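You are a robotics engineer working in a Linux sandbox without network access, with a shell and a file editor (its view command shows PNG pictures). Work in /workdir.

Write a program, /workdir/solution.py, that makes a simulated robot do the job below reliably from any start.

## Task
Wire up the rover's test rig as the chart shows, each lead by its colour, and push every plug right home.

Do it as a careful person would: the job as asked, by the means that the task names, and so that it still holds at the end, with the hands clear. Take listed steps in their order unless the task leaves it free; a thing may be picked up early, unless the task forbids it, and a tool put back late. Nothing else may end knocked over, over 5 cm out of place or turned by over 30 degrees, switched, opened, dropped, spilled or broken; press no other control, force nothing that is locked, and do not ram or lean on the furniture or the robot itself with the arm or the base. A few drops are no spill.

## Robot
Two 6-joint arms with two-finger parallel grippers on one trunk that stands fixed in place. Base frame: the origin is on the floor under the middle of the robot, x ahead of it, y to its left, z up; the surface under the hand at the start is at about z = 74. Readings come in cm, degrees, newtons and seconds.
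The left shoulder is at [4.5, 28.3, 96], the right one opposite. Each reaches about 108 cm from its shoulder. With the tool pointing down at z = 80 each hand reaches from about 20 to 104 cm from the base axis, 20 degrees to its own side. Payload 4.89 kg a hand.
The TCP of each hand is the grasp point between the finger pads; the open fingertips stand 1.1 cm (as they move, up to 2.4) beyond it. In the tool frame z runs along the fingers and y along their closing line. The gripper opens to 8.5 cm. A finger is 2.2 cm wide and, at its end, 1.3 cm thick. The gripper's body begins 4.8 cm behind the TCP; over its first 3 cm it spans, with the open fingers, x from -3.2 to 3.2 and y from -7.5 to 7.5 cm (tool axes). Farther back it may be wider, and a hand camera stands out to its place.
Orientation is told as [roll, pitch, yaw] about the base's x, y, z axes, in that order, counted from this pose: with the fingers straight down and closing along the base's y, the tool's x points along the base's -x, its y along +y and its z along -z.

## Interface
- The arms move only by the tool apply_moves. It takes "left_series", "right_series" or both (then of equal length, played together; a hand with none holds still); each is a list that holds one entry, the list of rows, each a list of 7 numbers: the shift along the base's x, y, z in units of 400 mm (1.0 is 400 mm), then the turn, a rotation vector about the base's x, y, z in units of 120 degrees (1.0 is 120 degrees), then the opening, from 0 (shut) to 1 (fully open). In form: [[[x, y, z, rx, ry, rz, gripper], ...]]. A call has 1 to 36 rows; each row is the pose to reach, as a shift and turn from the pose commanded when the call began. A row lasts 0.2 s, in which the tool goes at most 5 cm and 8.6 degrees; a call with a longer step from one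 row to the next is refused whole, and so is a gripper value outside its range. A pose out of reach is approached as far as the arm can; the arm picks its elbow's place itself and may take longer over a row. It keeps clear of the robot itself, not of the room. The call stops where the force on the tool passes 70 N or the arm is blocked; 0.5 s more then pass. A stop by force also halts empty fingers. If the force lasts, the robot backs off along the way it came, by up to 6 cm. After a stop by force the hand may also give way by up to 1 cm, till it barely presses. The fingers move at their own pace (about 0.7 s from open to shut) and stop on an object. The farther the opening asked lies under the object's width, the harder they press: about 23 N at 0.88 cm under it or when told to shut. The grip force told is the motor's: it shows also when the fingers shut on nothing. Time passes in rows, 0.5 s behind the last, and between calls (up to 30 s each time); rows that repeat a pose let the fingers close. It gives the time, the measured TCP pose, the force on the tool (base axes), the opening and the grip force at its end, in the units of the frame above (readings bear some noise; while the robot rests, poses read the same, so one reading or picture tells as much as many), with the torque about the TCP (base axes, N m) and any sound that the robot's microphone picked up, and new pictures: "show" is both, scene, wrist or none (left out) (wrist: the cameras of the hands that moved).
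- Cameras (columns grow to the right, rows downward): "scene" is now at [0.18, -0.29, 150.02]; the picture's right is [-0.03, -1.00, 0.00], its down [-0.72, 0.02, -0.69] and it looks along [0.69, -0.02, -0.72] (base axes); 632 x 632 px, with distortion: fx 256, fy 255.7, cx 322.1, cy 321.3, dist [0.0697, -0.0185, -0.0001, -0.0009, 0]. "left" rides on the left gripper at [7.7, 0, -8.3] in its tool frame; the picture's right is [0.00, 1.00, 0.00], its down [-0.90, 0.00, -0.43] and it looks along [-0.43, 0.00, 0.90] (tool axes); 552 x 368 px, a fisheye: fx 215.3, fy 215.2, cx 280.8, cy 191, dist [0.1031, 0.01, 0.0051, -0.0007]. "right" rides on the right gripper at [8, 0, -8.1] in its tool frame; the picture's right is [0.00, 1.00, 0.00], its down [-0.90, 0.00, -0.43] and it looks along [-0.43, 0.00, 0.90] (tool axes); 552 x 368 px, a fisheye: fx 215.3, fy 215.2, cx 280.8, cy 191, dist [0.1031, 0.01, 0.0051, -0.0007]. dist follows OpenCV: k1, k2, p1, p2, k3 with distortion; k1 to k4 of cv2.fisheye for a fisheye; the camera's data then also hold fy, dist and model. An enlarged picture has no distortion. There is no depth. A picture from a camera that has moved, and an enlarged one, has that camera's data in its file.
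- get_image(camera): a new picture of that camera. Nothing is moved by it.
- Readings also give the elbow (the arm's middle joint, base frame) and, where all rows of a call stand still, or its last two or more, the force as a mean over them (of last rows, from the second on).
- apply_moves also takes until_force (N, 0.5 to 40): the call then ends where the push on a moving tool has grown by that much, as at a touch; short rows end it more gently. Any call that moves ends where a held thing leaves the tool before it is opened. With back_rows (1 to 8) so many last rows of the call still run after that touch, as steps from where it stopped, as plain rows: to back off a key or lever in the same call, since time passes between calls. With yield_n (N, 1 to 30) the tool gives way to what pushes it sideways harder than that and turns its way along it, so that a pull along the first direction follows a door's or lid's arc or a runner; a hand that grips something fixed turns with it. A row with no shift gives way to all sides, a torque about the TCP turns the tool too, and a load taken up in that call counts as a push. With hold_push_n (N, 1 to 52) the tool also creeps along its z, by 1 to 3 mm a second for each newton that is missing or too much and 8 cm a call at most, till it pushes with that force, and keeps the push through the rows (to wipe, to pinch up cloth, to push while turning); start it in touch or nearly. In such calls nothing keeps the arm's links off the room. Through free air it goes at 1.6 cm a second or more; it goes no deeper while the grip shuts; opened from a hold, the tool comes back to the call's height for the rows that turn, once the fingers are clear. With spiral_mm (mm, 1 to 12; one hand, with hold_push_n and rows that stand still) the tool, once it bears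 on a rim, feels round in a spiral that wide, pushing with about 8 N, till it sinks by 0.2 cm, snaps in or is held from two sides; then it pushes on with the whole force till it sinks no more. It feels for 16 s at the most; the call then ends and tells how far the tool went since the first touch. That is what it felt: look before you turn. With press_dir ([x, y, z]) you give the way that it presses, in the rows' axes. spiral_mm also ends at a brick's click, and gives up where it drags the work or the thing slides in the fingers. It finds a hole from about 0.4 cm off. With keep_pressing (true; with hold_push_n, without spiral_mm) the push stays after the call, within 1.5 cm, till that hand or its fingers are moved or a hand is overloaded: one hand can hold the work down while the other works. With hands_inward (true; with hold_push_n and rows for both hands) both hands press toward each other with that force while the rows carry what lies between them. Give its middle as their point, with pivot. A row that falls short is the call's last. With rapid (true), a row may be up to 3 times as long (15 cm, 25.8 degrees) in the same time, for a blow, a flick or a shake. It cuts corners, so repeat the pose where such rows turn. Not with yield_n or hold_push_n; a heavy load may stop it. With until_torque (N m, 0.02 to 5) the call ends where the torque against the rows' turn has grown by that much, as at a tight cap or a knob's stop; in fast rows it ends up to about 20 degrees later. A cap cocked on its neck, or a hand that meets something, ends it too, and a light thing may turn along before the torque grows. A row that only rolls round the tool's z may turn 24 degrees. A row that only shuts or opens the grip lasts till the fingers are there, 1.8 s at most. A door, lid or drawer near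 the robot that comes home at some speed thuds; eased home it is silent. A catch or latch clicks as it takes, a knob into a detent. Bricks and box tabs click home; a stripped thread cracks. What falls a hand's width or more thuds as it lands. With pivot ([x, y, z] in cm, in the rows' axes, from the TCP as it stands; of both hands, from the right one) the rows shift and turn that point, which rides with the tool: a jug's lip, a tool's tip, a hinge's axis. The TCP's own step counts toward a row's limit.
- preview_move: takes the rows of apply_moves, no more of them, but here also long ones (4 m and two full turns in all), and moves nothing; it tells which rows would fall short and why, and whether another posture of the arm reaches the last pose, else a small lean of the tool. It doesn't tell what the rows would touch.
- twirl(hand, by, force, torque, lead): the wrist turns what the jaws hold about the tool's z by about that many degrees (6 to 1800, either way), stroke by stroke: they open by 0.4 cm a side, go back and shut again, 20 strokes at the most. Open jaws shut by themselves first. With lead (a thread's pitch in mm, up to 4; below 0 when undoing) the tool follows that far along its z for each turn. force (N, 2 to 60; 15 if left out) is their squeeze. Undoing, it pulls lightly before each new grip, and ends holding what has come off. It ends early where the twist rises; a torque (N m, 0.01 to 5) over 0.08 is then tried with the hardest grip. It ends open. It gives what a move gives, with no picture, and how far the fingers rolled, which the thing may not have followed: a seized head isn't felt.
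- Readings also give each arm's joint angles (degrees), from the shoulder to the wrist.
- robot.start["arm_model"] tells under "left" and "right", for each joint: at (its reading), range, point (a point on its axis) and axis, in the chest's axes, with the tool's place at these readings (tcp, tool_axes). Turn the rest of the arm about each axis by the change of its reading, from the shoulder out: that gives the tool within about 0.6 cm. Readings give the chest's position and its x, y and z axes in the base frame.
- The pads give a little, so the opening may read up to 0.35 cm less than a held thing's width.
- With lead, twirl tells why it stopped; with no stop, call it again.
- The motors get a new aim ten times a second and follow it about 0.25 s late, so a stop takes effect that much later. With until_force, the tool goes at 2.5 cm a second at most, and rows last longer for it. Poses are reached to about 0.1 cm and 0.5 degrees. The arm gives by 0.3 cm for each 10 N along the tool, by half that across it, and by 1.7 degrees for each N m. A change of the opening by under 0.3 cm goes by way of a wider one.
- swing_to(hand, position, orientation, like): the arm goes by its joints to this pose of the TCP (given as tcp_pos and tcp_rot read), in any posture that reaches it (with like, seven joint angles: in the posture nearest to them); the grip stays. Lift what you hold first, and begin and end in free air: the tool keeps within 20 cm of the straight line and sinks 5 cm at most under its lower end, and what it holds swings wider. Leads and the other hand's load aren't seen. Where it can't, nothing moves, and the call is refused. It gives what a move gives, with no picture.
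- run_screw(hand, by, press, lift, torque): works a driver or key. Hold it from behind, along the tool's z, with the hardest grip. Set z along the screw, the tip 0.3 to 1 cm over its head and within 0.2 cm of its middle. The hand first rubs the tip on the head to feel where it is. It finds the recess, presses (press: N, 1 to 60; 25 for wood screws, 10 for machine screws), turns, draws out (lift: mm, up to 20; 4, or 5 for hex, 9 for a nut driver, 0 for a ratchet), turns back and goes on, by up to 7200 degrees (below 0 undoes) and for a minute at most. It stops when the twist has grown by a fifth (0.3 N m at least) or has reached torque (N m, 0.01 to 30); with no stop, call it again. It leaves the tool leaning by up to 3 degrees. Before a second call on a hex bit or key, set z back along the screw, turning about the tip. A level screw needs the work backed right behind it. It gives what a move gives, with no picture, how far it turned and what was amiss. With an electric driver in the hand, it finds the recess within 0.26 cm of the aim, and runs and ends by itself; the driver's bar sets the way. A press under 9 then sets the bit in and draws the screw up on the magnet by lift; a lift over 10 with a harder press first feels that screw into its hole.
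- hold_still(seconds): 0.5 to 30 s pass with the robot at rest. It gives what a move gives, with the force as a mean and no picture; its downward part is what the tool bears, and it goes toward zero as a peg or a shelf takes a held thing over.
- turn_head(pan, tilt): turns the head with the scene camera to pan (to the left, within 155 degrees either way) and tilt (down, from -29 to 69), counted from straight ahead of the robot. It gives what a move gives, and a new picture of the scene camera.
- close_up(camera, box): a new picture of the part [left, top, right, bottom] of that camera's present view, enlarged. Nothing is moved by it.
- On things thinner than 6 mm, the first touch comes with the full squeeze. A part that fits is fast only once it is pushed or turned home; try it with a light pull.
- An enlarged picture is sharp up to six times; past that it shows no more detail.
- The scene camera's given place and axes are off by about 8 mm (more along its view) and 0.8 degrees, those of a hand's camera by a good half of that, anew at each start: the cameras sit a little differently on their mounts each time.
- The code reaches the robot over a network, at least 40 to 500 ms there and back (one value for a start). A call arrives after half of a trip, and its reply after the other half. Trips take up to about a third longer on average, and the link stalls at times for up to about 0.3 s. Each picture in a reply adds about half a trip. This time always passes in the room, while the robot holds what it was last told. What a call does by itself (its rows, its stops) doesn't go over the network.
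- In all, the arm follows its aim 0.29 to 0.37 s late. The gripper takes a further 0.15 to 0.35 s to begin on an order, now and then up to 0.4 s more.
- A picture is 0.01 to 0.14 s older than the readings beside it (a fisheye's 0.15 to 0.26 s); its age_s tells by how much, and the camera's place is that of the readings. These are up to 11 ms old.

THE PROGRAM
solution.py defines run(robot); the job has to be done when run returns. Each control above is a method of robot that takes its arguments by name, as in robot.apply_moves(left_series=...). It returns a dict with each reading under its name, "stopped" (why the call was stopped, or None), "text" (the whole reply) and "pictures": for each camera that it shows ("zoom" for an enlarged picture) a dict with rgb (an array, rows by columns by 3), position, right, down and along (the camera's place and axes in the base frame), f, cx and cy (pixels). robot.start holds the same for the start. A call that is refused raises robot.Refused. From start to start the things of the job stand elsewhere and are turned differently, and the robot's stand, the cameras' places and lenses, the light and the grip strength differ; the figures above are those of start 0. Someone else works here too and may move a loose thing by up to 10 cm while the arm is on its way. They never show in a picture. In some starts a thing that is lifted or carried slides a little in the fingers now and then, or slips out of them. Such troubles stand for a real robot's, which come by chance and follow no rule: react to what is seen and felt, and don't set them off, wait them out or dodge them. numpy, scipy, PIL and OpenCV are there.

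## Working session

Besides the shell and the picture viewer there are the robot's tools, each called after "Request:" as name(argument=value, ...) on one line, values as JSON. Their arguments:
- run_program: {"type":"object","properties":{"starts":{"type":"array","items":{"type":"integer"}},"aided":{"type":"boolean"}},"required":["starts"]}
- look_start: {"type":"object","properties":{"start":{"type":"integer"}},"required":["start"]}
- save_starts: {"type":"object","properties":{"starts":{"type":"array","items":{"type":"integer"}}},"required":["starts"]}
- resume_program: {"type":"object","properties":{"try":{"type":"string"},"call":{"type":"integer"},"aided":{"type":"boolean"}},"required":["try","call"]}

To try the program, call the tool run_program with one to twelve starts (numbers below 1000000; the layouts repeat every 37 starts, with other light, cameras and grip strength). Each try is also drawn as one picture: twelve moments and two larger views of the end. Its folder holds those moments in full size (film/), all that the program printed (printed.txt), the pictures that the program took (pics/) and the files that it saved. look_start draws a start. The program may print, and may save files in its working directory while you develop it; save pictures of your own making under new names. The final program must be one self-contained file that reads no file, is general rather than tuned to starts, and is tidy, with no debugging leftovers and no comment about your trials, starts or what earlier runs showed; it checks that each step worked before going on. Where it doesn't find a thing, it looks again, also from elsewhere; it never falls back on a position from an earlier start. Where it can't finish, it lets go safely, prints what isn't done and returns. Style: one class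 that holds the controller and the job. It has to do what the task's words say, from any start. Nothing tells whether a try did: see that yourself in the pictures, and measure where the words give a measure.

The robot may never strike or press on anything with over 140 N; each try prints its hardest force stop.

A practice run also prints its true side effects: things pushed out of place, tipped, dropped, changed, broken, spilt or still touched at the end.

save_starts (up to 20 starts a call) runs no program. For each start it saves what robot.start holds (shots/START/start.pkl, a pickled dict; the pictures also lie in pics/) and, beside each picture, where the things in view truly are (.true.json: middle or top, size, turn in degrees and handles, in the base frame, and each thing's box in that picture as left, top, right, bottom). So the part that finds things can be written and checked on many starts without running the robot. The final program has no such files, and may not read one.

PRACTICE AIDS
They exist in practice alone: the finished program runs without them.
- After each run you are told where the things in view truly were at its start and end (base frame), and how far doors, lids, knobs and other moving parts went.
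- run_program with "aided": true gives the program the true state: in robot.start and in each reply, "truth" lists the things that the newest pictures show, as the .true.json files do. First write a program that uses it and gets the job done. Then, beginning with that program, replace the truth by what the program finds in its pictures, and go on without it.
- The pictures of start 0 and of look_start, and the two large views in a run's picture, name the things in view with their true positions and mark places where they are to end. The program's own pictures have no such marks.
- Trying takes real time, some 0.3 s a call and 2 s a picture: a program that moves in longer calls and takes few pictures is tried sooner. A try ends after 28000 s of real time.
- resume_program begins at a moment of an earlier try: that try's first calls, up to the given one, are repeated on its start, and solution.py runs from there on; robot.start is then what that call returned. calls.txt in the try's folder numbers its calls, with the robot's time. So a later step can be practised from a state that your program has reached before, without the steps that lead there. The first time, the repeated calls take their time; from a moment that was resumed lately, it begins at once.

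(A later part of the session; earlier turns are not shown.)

Request:
run_program(starts=[81,87,91,88,74,75,76,77,79,84,85,93], aided=true)

```text
start 81: the program ran to its end; ended at 1389 s after 708 calls; force stops 0; side effects: none; picture: runs/021_start81/film.png
truly, at the start (base frame, cm): white lead middle [71.2, 21.1, 74.3]; white plug middle [83.9, 20.9, 74.6], turned -103.0 degrees; white plug middle [82.6, 15.5, 74.6], turned -103.0 degrees; blue lead middle [63.0, 25.7, 74.4]; blue plug middle [75.8, 25.7, 74.6], turned -103.0 degrees; blue plug middle [74.5, 20.2, 74.6], turned -104.0 degrees; yellow lead middle [63.0, -8.5, 74.3]; yellow plug middle [75.6, -2.3, 74.6], turned -67.0 degrees; yellow plug middle [73.4, -5.7, 74.6], turned -52.0 degrees; green lead middle [72.6, 3.3, 74.3]; green plug middle [84.4, 2.9, 74.6], turned -89.0 degrees; green plug middle [84.5, -2.7, 74.6], turned -89.0 degrees; red lead middle [72.1, -15.8, 74.3]; red plug middle [84.8, -14.1, 74.6], turned -95.0 degrees; red plug middle [84.1, -19.5, 74.6], turned -100.0 degrees
truly, at the end (base frame, cm): white lead middle [75.9, 26.7, 75.4]; white plug middle [87.9, 34.0, 76.8], turned -90.0 degrees; white plug middle [87.9, 19.1, 76.8], turned -90.0 degrees; blue lead middle [75.7, 20.8, 75.2]; blue plug middle [87.9, 26.0, 76.8], turned -90.0 degrees; blue plug middle [87.9, 15.3, 76.8], turned -90.0 degrees; yellow lead middle [76.2, 4.0, 75.2]; yellow plug middle [88.1, 11.5, 76.8], turned -90.0 degrees; yellow plug middle [88.1, -3.0, 76.8], turned -90.0 degrees; green lead middle [77.0, 0.8, 75.3]; green plug middle [88.1, 7.7, 76.8], turned -90.0 degrees; green plug middle [88.1, -11.0, 76.8], turned -90.0 degrees; red lead middle [77.0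, -8.2, 75.4]; red plug middle [88.0, 3.9, 76.8], turned -90.0 degrees; red plug middle [88.0, -19.0, 76.9], turned -90.0 degrees
All ten plugs are home.
t=1389 ['RADIO', 'DRIVE', 'DRIVER unit', 'GPS', 'GPS', 'GPS']

start 87: the program ran to its end; ended at 1898 s after 829 calls; force stops 0; side effects: none; picture: runs/021_start87/film.png
truly, at the start (base frame, cm): white lead middle [62.9, 10.7, 74.3]; white plug middle [75.6, 13.4, 74.6], turned -97.0 degrees; white plug middle [74.9, 7.8, 74.6], turned -97.0 degrees; blue lead middle [53.9, 10.2, 74.2]; blue plug middle [65.7, 15.0, 74.6], turned -80.0 degrees; blue plug middle [66.6, 9.5, 74.6], turned -80.0 degrees; yellow lead middle [66.9, -15.9, 74.4]; yellow plug middle [77.8, -10.0, 74.6], turned -75.0 degrees; yellow plug middle [79.9, -14.0, 74.6], turned -74.0 degrees; green lead middle [64.7, -0.8, 74.3]; green plug middle [77.6, 0.9, 74.6], turned -95.0 degrees; green plug middle [77.1, -4.7, 74.6], turned -95.0 degrees; red lead middle [66.3, -21.5, 74.3]; red plug middle [79.1, -21.6, 74.6], turned -102.0 degrees; red plug middle [77.8, -27.0, 74.6], turned -103.0 degrees
truly, at the end (base frame, cm): white lead middle [71.0, 15.9, 75.3]; white plug middle [82.9, 24.0, 76.8], turned -89.0 degrees; white plug middle [82.9, 9.1, 76.8], turned -90.0 degrees; blue lead middle [70.7, 11.0, 75.3]; blue plug middle [82.9, 16.0, 76.8], turned -90.0 degrees; blue plug middle [82.9, 5.3, 76.7], turned -90.0 degrees; yellow lead middle [73.2, -9.3, 75.6]; yellow plug middle [83.1, -13.0, 76.8], turned -90.0 degrees; yellow plug middle [83.1, 1.5, 76.8], turned -90.0 degrees; green lead middle [72.1, -9.6, 75.6]; green plug middle [83.1, -2.3, 76.8], turned -90.0 degrees; green plug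 middle [83.1, -21.0, 76.9], turned -90.0 degrees; red lead middle [72.1, -16.8, 75.2]; red plug middle [83.0, -6.1, 76.8], turned -90.0 degrees; red plug middle [83.0, -29.0, 76.8], turned -90.0 degrees
All ten plugs are home.
t=1898 ['RADIO', 'RADIO', 'RADIO', 'RADIO unit', 'RADIO', 'RADIO unit', 'POWER', 'POWER', 'POWER', 'GPS', 'DRIVER unit']

start 91: the program ran to its end; ended at 2006 s after 911 calls; force stops 0; side effects: none; picture: runs/021_start91/film.png
truly, at the start (base frame, cm): white lead middle [59.7, 13.1, 74.3]; white plug middle [71.1, 18.9, 74.6], turned -76.0 degrees; white plug middle [72.5, 13.5, 74.6], turned -76.0 degrees; blue lead middle [62.7, 33.1, 74.3]; blue plug middle [75.3, 34.7, 74.6], turned -96.0 degrees; blue plug middle [74.8, 29.1, 74.6], turned -96.0 degrees; yellow lead middle [56.1, -8.5, 74.4]; yellow plug middle [68.7, -5.6, 74.6], turned -87.0 degrees; yellow plug middle [68.7, -11.0, 74.7], turned -92.0 degrees; green lead middle [62.1, 0.0, 74.3]; green plug middle [72.5, 7.7, 74.6], turned -66.0 degrees; green plug middle [74.8, 2.6, 74.6], turned -66.0 degrees; red lead middle [60.8, -15.5, 74.4]; red plug middle [73.3, -15.5, 74.6], turned -100.0 degrees; red plug middle [72.5, -21.1, 74.6], turned -101.0 degrees
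truly, at the end (base frame, cm): white lead middle [65.9, 21.6, 75.4]; white plug middle [77.9, 29.0, 76.8], turned -89.0 degrees; white plug middle [77.9, 14.1, 76.8], turned -90.0 degrees; blue lead middle [65.7, 15.5, 75.2]; blue plug middle [77.9, 21.0, 76.8], turned -90.0 degrees; blue plug middle [77.9, 10.3, 76.8], turned -90.0 degrees; yellow lead middle [57.2, 1.3, 74.4]; yellow plug middle [78.1, 6.5, 76.8], turned -90.0 degrees; yellow plug middle [43.5, -1.8, 63.2], turned 180.0 degrees; green lead middle [66.4, -5.4, 75.4]; green plug middle [78.1, 2.7, 76.7], turned -90.0 degrees; green plug middle [78.1, -16.0, 76.8], turned -90.0 degrees; red lead middle [67.1, -11.9, 75.4]; red plug middle [78.0, -1.1, 76.8], turned -90.0 degrees; red plug middle [78.0, -24.0, 76.8], turned -90.0 degrees
Not done: yellow lead in RADIO unit
t=2006 ['RADIO', 'RADIO', 'RADIO', 'RADIO unit', 'RADIO', 'RADIO', 'RADIO', 'RADIO', 'RADIO', 'RADIO unit', 'RADIO unit', 'RADIO unit', 'RADIO unit', 'RADIO unit', 'RADIO unit', 'RADIO unit', 'RADIO unit', 'RADIO unit', 'RADIO unit', 'RADIO unit']

start 88: the program ran to its end; ended at 1080 s after 581 calls; force stops 0; side effects: none; picture: runs/021_start88/film.png
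truly, at the start (base frame, cm): white lead middle [64.7, 19.7, 74.3]; white plug middle [77.3, 21.7, 74.6], turned -94.0 degrees; white plug middle [76.9, 16.1, 74.6], turned -94.0 degrees; blue lead middle [66.5, 36.8, 74.3]; blue plug middle [78.6, 32.8, 74.6], turned -121.0 degrees; blue plug middle [75.7, 28.0, 74.6], turned -121.0 degrees; yellow lead middle [63.0, -7.1, 74.3]; yellow plug middle [74.2, -0.7, 74.6], turned -73.0 degrees; yellow plug middle [75.9, -6.0, 74.6], turned -73.0 degrees; green lead middle [68.4, 4.7, 74.3]; green plug middle [80.4, 9.5, 74.6], turned -81.0 degrees; green plug middle [81.3, 4.0, 74.6], turned -81.0 degrees; red lead middle [70.6, -23.6, 74.3]; red plug middle [81.8, -17.5, 74.6], turned -74.0 degrees; red plug middle [83.4, -22.8, 74.6], turned -74.0 degrees
truly, at the end (base frame, cm): white lead middle [76.0, 25.4, 75.4]; white plug middle [87.9, 34.0, 76.8], turned -89.0 degrees; white plug middle [87.9, 19.1, 76.8], turned -90.0 degrees; blue lead middle [76.0, 22.7, 75.3]; blue plug middle [87.9, 26.0, 76.8], turned -90.0 degrees; blue plug middle [87.9, 15.3, 76.8], turned -90.0 degrees; yellow lead middle [76.0, 4.5, 75.1]; yellow plug middle [88.1, 11.5, 76.8], turned -90.0 degrees; yellow plug middle [88.1, -3.0, 76.8], turned -90.0 degrees; green lead middle [76.3, -1.4, 75.4]; green plug middle [88.1, 7.7, 76.8], turned -90.0 degrees; green plug middle [88.1, -11.0, 76.8], turned -90.0 degrees; red lead middle [76.9, -7.8, 75.3]; red plug middle [88.0, 3.9, 76.8], turned -90.0 degrees; red plug middle [88.0, -19.0, 76.7], turned -90.0 degrees
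All ten plugs are home.
t=1080 []

start 74: the program ran to its end; ended at 1065 s after 537 calls; force stops 0; side effects: none; picture: runs/021_start74/film.png
truly, at the start (base frame, cm): white lead middle [64.0, 4.8, 74.3]; white plug middle [75.2, 10.8, 74.6], turned -75.0 degrees; white plug middle [76.7, 5.4, 74.6], turned -75.0 degrees; blue lead middle [58.8, 17.7, 74.3]; blue plug middle [70.7, 22.2, 74.6], turned -82.0 degrees; blue plug middle [71.5, 16.7, 74.6], turned -82.0 degrees; yellow lead middle [62.9, -18.1, 74.3]; yellow plug middle [74.4, -12.3, 74.6], turned -76.0 degrees; yellow plug middle [75.8, -17.7, 74.6], turned -76.0 degrees; green lead middle [63.9, -4.9, 74.3]; green plug middle [75.9, -0.1, 74.6], turned -80.0 degrees; green plug middle [76.9, -5.6, 74.6], turned -80.0 degrees; red lead middle [64.9, -31.2, 74.3]; red plug middle [75.5, -24.0, 74.6], turned -68.0 degrees; red plug middle [77.5, -29.2, 74.6], turned -68.0 degrees
truly, at the end (base frame, cm): white lead middle [71.0, 15.6, 75.4]; white plug middle [82.9, 24.0, 76.8], turned -90.0 degrees; white plug middle [82.9, 9.1, 76.8], turned -90.0 degrees; blue lead middle [71.1, 13.1, 75.3]; blue plug middle [82.9, 16.0, 76.8], turned -90.0 degrees; blue plug middle [82.9, 5.3, 76.8], turned -90.0 degrees; yellow lead middle [72.0, -8.4, 75.4]; yellow plug middle [83.1, 1.5, 76.8], turned -90.0 degrees; yellow plug middle [83.2, -12.9, 76.8], turned -90.0 degrees; green lead middle [71.3, -10.8, 75.5]; green plug middle [83.1, -2.2, 76.8], turned -90.0 degrees; green plug middle [83.1, -21.0, 76.8], turned -90.0 degrees; red lead middle [72.3, -15.7, 75.6]; red plug middle [83.0, -6.1, 76.8], turned -90.0 degrees; red plug middle [83.0, -29.0, 76.8],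 turned -90.0 degrees
All ten plugs are home.
t=1065 []

start 75: the program ran to its end; ended at 1190 s after 564 calls; force stops 0; side effects: none; picture: runs/021_start75/film.png
truly, at the start (base frame, cm): white lead middle [61.3, 9.3, 74.3]; white plug middle [73.9, 11.4, 74.6], turned -93.0 degrees; white plug middle [73.6, 5.8, 74.6], turned -93.0 degrees; blue lead middle [57.8, 27.4, 74.3]; blue plug middle [70.5, 28.7, 74.6], turned -97.0 degrees; blue plug middle [69.9, 23.2, 74.6], turned -97.0 degrees; yellow lead middle [55.4, -13.8, 74.3]; yellow plug middle [68.2, -12.5, 74.6], turned -97.0 degrees; yellow plug middle [67.5, -18.1, 74.6], turned -97.0 degrees; green lead middle [58.6, -1.9, 74.3]; green plug middle [71.5, -1.2, 74.6], turned -100.0 degrees; green plug middle [70.6, -6.7, 74.6], turned -100.0 degrees; red lead middle [54.7, -22.2, 74.3]; red plug middle [67.5, -22.4, 74.6], turned -104.0 degrees; red plug middle [66.1, -27.9, 74.6], turned -104.0 degrees
truly, at the end (base frame, cm): white lead middle [65.9, 16.7, 75.4]; white plug middle [77.9, 24.0, 76.8], turned -90.0 degrees; white plug middle [77.9, 9.2, 76.8], turned -90.0 degrees; blue lead middle [65.8, 10.6, 75.2]; blue plug middle [77.9, 16.0, 76.8], turned -90.0 degrees; blue plug middle [77.9, 5.3, 76.8], turned -90.0 degrees; yellow lead middle [66.7, -7.3, 75.2]; yellow plug middle [78.1, 1.5, 76.8], turned -90.0 degrees; yellow plug middle [78.1, -13.0, 76.8], turned -90.0 degrees; green lead middle [66.3, -11.1, 75.4]; green plug middle [78.1, -2.3, 76.8], turned -90.0 degrees; green plug middle [78.1, -21.0, 76.9], turned -90.0 degrees; red lead middle [71.9, -12.7, 75.7]; red plug middle [78.0, -6.1, 76.8], turned -90.0 degrees; red plug middle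 [78.0, -29.0, 76.8], turned -90.0 degrees
All ten plugs are home.
t=1189 []

start 76: the program ran to its end; ended at 1326 s after 668 calls; force stops 0; side effects: none; picture: runs/021_start76/film.png
truly, at the start (base frame, cm): white lead middle [60.7, 11.8, 74.3]; white plug middle [73.4, 11.4, 74.6], turned -105.0 degrees; white plug middle [72.0, 5.9, 74.6], turned -105.0 degrees; blue lead middle [56.9, 19.9, 74.3]; blue plug middle [69.1, 23.6, 74.6], turned -86.0 degrees; blue plug middle [69.5, 18.0, 74.6], turned -86.0 degrees; yellow lead middle [59.5, -15.7, 74.3]; yellow plug middle [71.4, -13.6, 74.6], turned -80.0 degrees; yellow plug middle [72.4, -19.1, 74.6], turned -80.0 degrees; green lead middle [57.5, 0.1, 74.3]; green plug middle [70.1, -3.0, 74.6], turned -116.0 degrees; green plug middle [67.6, -8.0, 74.6], turned -116.0 degrees; red lead middle [55.1, -27.9, 74.3]; red plug middle [65.3, -20.1, 74.7], turned -66.0 degrees; red plug middle [67.7, -25.2, 74.6], turned -65.0 degrees
truly, at the end (base frame, cm): white lead middle [66.0, 15.7, 75.4]; white plug middle [77.9, 24.0, 76.8], turned -90.0 degrees; white plug middle [77.9, 9.1, 76.8], turned -90.0 degrees; blue lead middle [66.2, 13.3, 75.2]; blue plug middle [77.9, 16.0, 76.8], turned -90.0 degrees; blue plug middle [77.9, 5.3, 76.8], turned -90.0 degrees; yellow lead middle [67.2, -6.0, 75.4]; yellow plug middle [78.1, 1.5, 76.8], turned -90.0 degrees; yellow plug middle [78.1, -13.0, 76.8], turned -90.0 degrees; green lead middle [66.5, -10.6, 75.4]; green plug middle [78.1, -2.3, 76.8], turned -90.0 degrees; green plug middle [78.1, -21.0, 76.8], turned -90.0 degrees; red lead middle [67.0, -16.2, 75.3]; red plug middle [78.0, -6.1, 76.8], turned -90.0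 degrees; red plug middle [78.0, -29.0, 76.8], turned -90.0 degrees
All ten plugs are home.
t=1326 ['RADIO unit', 'RADIO unit', 'RADIO unit', 'DRIVER unit']

start 77: the program ran to its end; ended at 1313 s after 616 calls; force stops 0; side effects: none; picture: runs/021_start77/film.png
truly, at the start (base frame, cm): white lead middle [59.9, 9.5, 74.4]; white plug middle [72.3, 7.0, 74.6], turned -111.0 degrees; white plug middle [70.3, 1.9, 74.6], turned -113.0 degrees; blue lead middle [59.4, 17.3, 74.4]; blue plug middle [72.0, 19.6, 74.6], turned -91.0 degrees; blue plug middle [71.6, 14.2, 74.6], turned -95.0 degrees; yellow lead middle [55.3, -21.8, 74.3]; yellow plug middle [66.5, -15.0, 74.6], turned -75.0 degrees; yellow plug middle [68.0, -20.7, 74.7], turned -71.0 degrees; green lead middle [57.3, -3.2, 74.3]; green plug middle [70.2, -2.9, 74.6], turned -101.0 degrees; green plug middle [69.1, -8.4, 74.6], turned -101.0 degrees; red lead middle [60.5, -26.6, 74.4]; red plug middle [72.2, -31.9, 74.6], turned -121.0 degrees; red plug middle [68.7, -36.3, 74.6], turned -126.0 degrees
truly, at the end (base frame, cm): white lead middle [66.0, 11.7, 75.3]; white plug middle [77.9, 19.0, 76.8], turned -90.0 degrees; white plug middle [77.9, 4.1, 76.8], turned -90.0 degrees; blue lead middle [65.8, 6.7, 75.3]; blue plug middle [77.9, 11.0, 76.8], turned -90.0 degrees; blue plug middle [77.9, 0.3, 76.8], turned -90.0 degrees; yellow lead middle [66.2, -12.4, 75.3]; yellow plug middle [78.1, -3.5, 76.8], turned -90.0 degrees; yellow plug middle [78.1, -18.0, 76.8], turned -90.0 degrees; green lead middle [66.4, -15.3, 75.5]; green plug middle [78.1, -7.3, 76.8], turned -90.0 degrees; green plug middle [78.1, -26.0, 76.8], turned -90.0 degrees; red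 lead middle [66.9, -22.7, 75.4]; red plug middle [78.0, -11.1, 76.8], turned -90.0 degrees; red plug middle [78.0, -34.0, 76.8], turned -90.0 degrees
All ten plugs are home.
t=1312 ['RADIO unit', 'RADIO']

start 79: the program ran to its end; ended at 1307 s after 585 calls; force stops 0; side effects: none; picture: runs/021_start79/film.png
truly, at the start (base frame, cm): white lead middle [58.2, 18.3, 74.4]; white plug middle [70.6, 21.3, 74.6], turned -86.0 degrees; white plug middle [70.6, 15.8, 74.7], turned -90.0 degrees; blue lead middle [58.6, 30.9, 74.3]; blue plug middle [71.4, 31.3, 74.6], turned -101.0 degrees; blue plug middle [70.3, 25.8, 74.6], turned -101.0 degrees; yellow lead middle [63.8, -7.7, 74.3]; yellow plug middle [73.9, 0.2, 74.6], turned -65.0 degrees; yellow plug middle [76.3, -4.8, 74.6], turned -65.0 degrees; green lead middle [60.8, 13.9, 74.3]; green plug middle [73.8, 11.0, 74.6], turned -117.0 degrees; green plug middle [70.5, 6.1, 74.6], turned -107.0 degrees; red lead middle [60.5, -19.9, 74.3]; red plug middle [72.7, -16.3, 74.6], turned -86.0 degrees; red plug middle [73.1, -21.8, 74.6], turned -86.0 degrees
truly, at the end (base frame, cm): white lead middle [65.9, 26.7, 75.4]; white plug middle [77.9, 34.0, 76.8], turned -89.0 degrees; white plug middle [77.9, 19.1, 76.8], turned -90.0 degrees; blue lead middle [65.8, 20.4, 75.2]; blue plug middle [77.9, 26.0, 76.8], turned -90.0 degrees; blue plug middle [77.9, 15.3, 76.8], turned -90.0 degrees; yellow lead middle [66.0, 4.6, 75.2]; yellow plug middle [78.1, 11.5, 76.8], turned -90.0 degrees; yellow plug middle [78.2, -3.0, 76.8], turned -90.0 degrees; green lead middle [66.3, -1.6, 75.5]; green plug middle [78.1, 7.7, 76.8], turned -90.0 degrees; green plug middle [78.1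, -11.0, 76.8], turned -90.0 degrees; red lead middle [66.8, -7.2, 75.2]; red plug middle [78.0, 3.9, 76.8], turned -90.0 degrees; red plug middle [77.9, -19.0, 76.7], turned -90.0 degrees
All ten plugs are home.
t=1307 ['RADIO', 'DRIVE']

start 84: the program ran to its end; ended at 1313 s after 632 calls; force stops 0; side effects: none; picture: runs/021_start84/film.png
truly, at the start (base frame, cm): white lead middle [68.9, -4.4, 74.3]; white plug middle [79.8, 2.1, 74.6], turned -72.0 degrees; white plug middle [81.6, -3.2, 74.6], turned -72.0 degrees; blue lead middle [68.9, 17.5, 74.3]; blue plug middle [81.5, 19.3, 74.6], turned -95.0 degrees; blue plug middle [81.0, 13.7, 74.6], turned -95.0 degrees; yellow lead middle [60.9, -12.2, 74.3]; yellow plug middle [73.8, -13.2, 74.6], turned -107.0 degrees; yellow plug middle [72.1, -18.5, 74.7], turned -107.0 degrees; green lead middle [72.7, -18.5, 74.3]; green plug middle [85.2, -15.1, 74.6], turned -87.0 degrees; green plug middle [85.4, -20.7, 74.6], turned -87.0 degrees; red lead middle [59.8, -30.7, 74.2]; red plug middle [71.4, -25.2, 74.6], turned -77.0 degrees; red plug middle [72.6, -30.7, 74.6], turned -77.0 degrees
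truly, at the end (base frame, cm): white lead middle [75.9, 6.7, 75.4]; white plug middle [87.9, 14.0, 76.9], turned -89.0 degrees; white plug middle [87.9, -0.8, 76.8], turned -90.0 degrees; blue lead middle [75.7, 0.5, 75.1]; blue plug middle [87.9, 6.0, 76.8], turned -90.0 degrees; blue plug middle [87.9, -4.6, 76.8], turned -90.0 degrees; yellow lead middle [75.9, -15.5, 75.4]; yellow plug middle [88.1, -8.5, 76.8], turned -90.0 degrees; yellow plug middle [88.2, -22.9, 76.8], turned -90.0 degrees; green lead middle [76.3, -21.3, 75.2]; green plug middle [88.2, -12.2, 76.8], turned -90.0 degrees; green plug middle [88.2, -30.9, 76.8], turned -90.0 degrees; red lead middle [76.9, -27.4, 75.3]; red plug middle [88.0, -16.1, 76.7], turned -90.0 degrees; red plug middle [88.0, -39.0, 76.8], turned -90.0 degrees
All ten plugs are home.
t=1313 ['DRIVE', 'DRIVER unit', 'DRIVER unit']

start 85: the program ran to its end; ended at 1594 s after 811 calls; force stops 0; side effects: none; picture: runs/021_start85/film.png
truly, at the start (base frame, cm): white lead middle [63.3, 23.5, 74.3]; white plug middle [76.0, 25.0, 74.6], turned -96.0 degrees; white plug middle [75.4, 19.4, 74.6], turned -96.0 degrees; blue lead middle [65.0, 36.8, 74.3]; blue plug middle [77.7, 36.6, 74.6], turned -104.0 degrees; blue plug middle [76.4, 31.1, 74.6], turned -104.0 degrees; yellow lead middle [62.6, -1.0, 74.3]; yellow plug middle [75.4, -2.8, 74.6], turned -111.0 degrees; yellow plug middle [73.4, -8.1, 74.6], turned -111.0 degrees; green lead middle [63.9, 11.0, 74.3]; green plug middle [76.7, 9.2, 74.6], turned -111.0 degrees; green plug middle [74.8, 4.0, 74.6], turned -111.0 degrees; red lead middle [56.9, -15.1, 74.3]; red plug middle [69.5, -13.3, 74.6], turned -94.0 degrees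; red plug middle [69.1, -18.9, 74.6], turned -94.0 degrees
truly, at the end (base frame, cm): white lead middle [71.0, 26.8, 75.3]; white plug middle [82.9, 34.0, 76.8], turned -90.0 degrees; white plug middle [82.9, 19.1, 76.7], turned -90.0 degrees; blue lead middle [70.8, 21.3, 75.2]; blue plug middle [82.9, 26.0, 76.8], turned -90.0 degrees; blue plug middle [82.9, 15.3, 76.8], turned -90.0 degrees; yellow lead middle [71.8, 1.3, 75.5]; yellow plug middle [83.1, 11.5, 76.8], turned -90.0 degrees; yellow plug middle [83.1, -3.0, 76.8], turned -90.0 degrees; green lead middle [71.5, -0.7, 75.3]; green plug middle [83.1, 7.7, 76.9], turned -90.0 degrees; green plug middle [83.1, -11.0, 76.8], turned -90.0 degrees; red lead middle [72.9, -4.9, 75.6]; red plug middle [83.0, 3.9, 76.8], turned -90.0 degrees; red plug middle [83.0, -19.0, 76.8], turned -90.0 degrees
All ten plugs are home.
t=1594 ['DRIVE', 'DRIVE', 'DRIVE']

start 93: the program ran to its end; ended at 1267 s after 642 calls; force stops 0; side effects: none; picture: runs/021_start93/film.png
truly, at the start (base frame, cm): white lead middle [61.6, 7.8, 74.3]; white plug middle [74.1, 7.9, 74.6], turned -95.0 degrees; white plug middle [73.3, 2.4, 74.6], turned -107.0 degrees; blue lead middle [61.6, 18.1, 74.3]; blue plug middle [73.4, 23.3, 74.6], turned -76.0 degrees; blue plug middle [74.3, 17.7, 74.6], turned -79.0 degrees; yellow lead middle [54.7, -17.0, 74.3]; yellow plug middle [67.6, -17.0, 74.6], turned -103.0 degrees; yellow plug middle [66.3, -22.5, 74.6], turned -103.0 degrees; green lead middle [62.7, -13.2, 74.3]; green plug middle [72.6, -11.3, 74.6], turned -58.0 degrees; green plug middle [75.6, -16.0, 74.6], turned -58.0 degrees; red lead middle [50.8, -35.1, 74.3]; red plug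 middle [61.2, -27.6, 74.6], turned -67.0 degrees; red plug middle [63.4, -32.7, 74.6], turned -67.0 degrees
truly, at the end (base frame, cm): white lead middle [66.4, 10.8, 75.2]; white plug middle [77.9, 19.0, 76.8], turned -89.0 degrees; white plug middle [77.9, 4.1, 76.7], turned -90.0 degrees; blue lead middle [66.2, 8.2, 75.3]; blue plug middle [77.9, 11.0, 76.8], turned -90.0 degrees; blue plug middle [78.0, 0.3, 76.8], turned -90.0 degrees; yellow lead middle [66.0, -11.1, 75.1]; yellow plug middle [78.1, -3.5, 76.8], turned -89.0 degrees; yellow plug middle [78.1, -18.0, 76.8], turned -90.0 degrees; green lead middle [67.1, -14.2, 75.6]; green plug middle [78.1, -7.3, 76.8], turned -89.0 degrees; green plug middle [78.1, -26.0, 76.9], turned -90.0 degrees; red lead middle [72.5, -17.0, 76.1]; red plug middle [78.0, -11.1, 76.8], turned -90.0 degrees; red plug middle [78.0, -34.0, 76.8], turned -91.0 degrees
All ten plugs are home.
t=1267 ['DRIVER unit', 'GPS unit', 'GPS unit', 'GPS unit']
```

```bash
cd /workdir/dev && python3 acts.py 021_start91 | cut -c1-220 | head -150
```

```text
1 (CAM) b[-4.38 22.75] y-3 s0.82 {risk:0.50 room:1.94} hov{} grip [-0.12 0. 0. ] -6.11 2.13 pT1.81 HOME
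5 (CAMERA unit) b[-3.62 28. ] y30 s0.85 {risk:0.00 room:0.47} hov{} grip [-0.5 -0. 0. ] 30.75 0.55 pT1.81 HOME
9 (POWER) r[-6. -22.12] y-12 s0.82 {risk:0.02 room:2.06} hov{} grip [-0.12 -0. 0. ] -10.43 2.00 pT1.78 HOME
13 (12 V unit) r[-6.62 -27.75] y-18 s0.81 {risk:0.00 room:3.86} hov{} grip [-0.12 -0. 0. ] -18.37 4.07 pT1.81 HOME
17 (RADIO) y[-9.75 -11.75] y-6 s0.62 {risk:0.51 room:0.26} hov{red:[0.77 3.86] yellow:[0. 3.78]} grip [-0.12 -0. 0. ] -3.72 0.52 way [2.5 1. 0. ] brush=T pF2.60
20 (RADIO) y[-9.62 -9.75] y9 s0.59 {risk:1.10 room:0.41} hov{red:[2.6 0.46] yellow:[0. 3.16] green:[0. 1.26]} grip [-0.9 0. 0. ] 9.28 0.33 way [2.5 1. 0. ] brush=T pF2.59
23 (RADIO) y[-9.62 -10.5 ] y9 s0.58 {risk:0.92 room:0.19} hov{red:[2.26 0.85] yellow:[0. 2.5]} grip [-0.9 0. 0. ] 9.41 0.20 TOW pT0.33 tow=None
26 (RADIO unit) y[-7.12 -10.75] y18 s0.64 {risk:0.12 room:1.73} hov{red:[0. 5.04] white:[0. 0.25]} grip [-0.12 0. 0. ] 20.21 2.21 way [ 0. -0.5 0. ] brush=T pF2.59
29 (RADIO) y[-8.75 -9. ] y-144 s0.46 {risk:0.10 room:2.30} hov{red:[2.34 0. ] green:[0. 3.29] white:[0. 0.13]} grip [-0.12 -0. 0. ] 29.63 2.40 way [ 0. -1.75 0. ] brush=T pF2.59
32 (RADIO) y[-8.75 -6.88] y42 s0.73 {risk:0.37 room:0.97} hov{red:[1.68 2.71] green:[0. 3.24]} grip [-0.12 0. 0. ] 39.02 1.39 way [-0.25 -3. 0. ] brush=T pF2.59
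35 (RADIO) y[-9.38 -6. ] y48 s0.76 {risk:0.53 room:0.96} hov{red:[1.7 3.39] green:[0. 3.43]} grip [-0.12 -0. 0. ] 45.93 0.80 TOW pT0.33 tow=None
38 (RADIO) y[-12.38 -9.62] y54 s0.70 {risk:0.14 room:-0.90} hov{red:[0. 3.89] yellow:[0. 0.14] green:[0. 2.] white:[0. 0.67]} hem grip [-0.12 0. 0. ] 53.97 -1.01 TOW pT0.30 tow=None
41 (RADIO) y[-15.38 -9.62] y30 s0.65 {risk:0.46 room:-0.28} hov{red:[0. 1.47] yellow:[0. 1.57] green:[0. 4.26]} grip [-0.9 -0. 0. ] 21.43 -0.08 way [-1.5 0.25 0. ] brush=T pF2.61
44 (RADIO) y[-15.38 -9.62] y30 s0.65 {risk:0.46 room:-0.28} hov{red:[0. 1.73] yellow:[0. 1.85] green:[0. 4.28]} grip [-0.9 0. 0. ] 21.03 -0.05 way [-1.5 0.25 0. ] brush=T pT1.78 HOME
49 (RADIO unit) y[-12.75 -10.62] y60 s0.80 {risk:0.00 room:5.15} hov{red:[0. 2.25] green:[0. 0.22] white:[0. 0.17]} grip [-0.12 0. 0. ] 57.81 5.46 way [-0.25 1. 0. ] brush=T pF2.60
52 (RADIO unit) y[-11.38 -11.62] y54 s0.77 {risk:0.00 room:5.66} hov{red:[0.74 1.15]} grip [-0.12 0. 0. ] 51.02 5.85 TOW pT0.32 tow=None
55 SEARCH yellow (RADIO unit) y[-11.56 -11.54] y51 s0.00 {risk:0.00 room:5.85} hov lost
61 SEARCH yellow (RADIO unit) y[-11.56 -11.54] y51 s0.00 {risk:0.00 room:5.85} hov lost TOW pT0.00 tow=None
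68 SEARCH yellow (RADIO unit) y[-11.56 -11.54] y51 s0.00 {risk:0.00 room:5.85} hov lost
74 SEARCH yellow (RADIO unit) y[-11.56 -11.54] y51 s0.00 {risk:0.00 room:5.85} hov lost TOW pT0.00 tow=None
81 SEARCH yellow (RADIO unit) y[-11.56 -11.54] y51 s0.00 {risk:0.00 room:5.85} hov lost
87 SEARCH yellow (RADIO unit) y[-11.56 -11.54] y51 s0.00 {risk:0.00 room:5.85} hov lost TOW pT0.02 tow=None
94 SEARCH yellow (RADIO unit) y[-11.56 -11.54] y51 s0.00 {risk:0.00 room:5.85} hov lost
100 SEARCH yellow (RADIO unit) y[-11.56 -11.54] y51 s0.00 {risk:0.00 room:5.85} hov lost TOW pT0.00 tow=None
107 SEARCH yellow (RADIO unit) y[-11.56 -11.54] y51 s0.00 {risk:0.00 room:5.85} hov lost
113 SEARCH yellow (GPS unit) w[-8.12 12.62] y15 s0.76 {risk:1.43 room:2.17} hov{blue:[0. 5.11]} grip [-0.12 0. 0. ] 14.49 2.09 way [ 0. -0.25 0. ] brush=T pT1.82 HOME
122 SEARCH yellow (GPS) w[-6.75 7.12] y12 s0.76 {risk:0.00 room:0.68} hov{blue:[0. 2.92]} grip [-0.12 0. 0. ] 14.36 0.70 way [0. 0. 0.] brush=T pT1.80 HOME
131 SEARCH yellow (DRIVER unit) g[-4.38 -2.12] y21 s0.76 {risk:3.66 room:0.02} hov{yellow:[0. 6.55]} grip [-0.9 -0. 0. ] 29.99 0.11 way [0. 0. 0.] brush=T pT1.80 HOME
140 SEARCH yellow (DRIVE) g[-6.88 1. ] y39 s0.60 {risk:0.00 room:0.28} hov{yellow:[1.25 4.62] blue:[0. 1.29] white:[0. 0.25]} grip [-0.9 0. 0. ] 39.03 0.34 way [-0.25 1.75 0. ] brush=T pT1.79 <F8.01 STOP> HOME
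149 SEARCH yellow pT1.81 <F30 pop> HOME pT1.80 <F30 pop> HOME pT1.81 <F30 pop> <F8.90 STOP> HOME pT1.82 <F30 pop> HOME pT1.79 <F30 pop> HOME pT1.81 <F30 pop> HOME pT1.84 <F30 pop> HOME pT1.79 <F30 pop> HOME pT1.80 <F30 p
```

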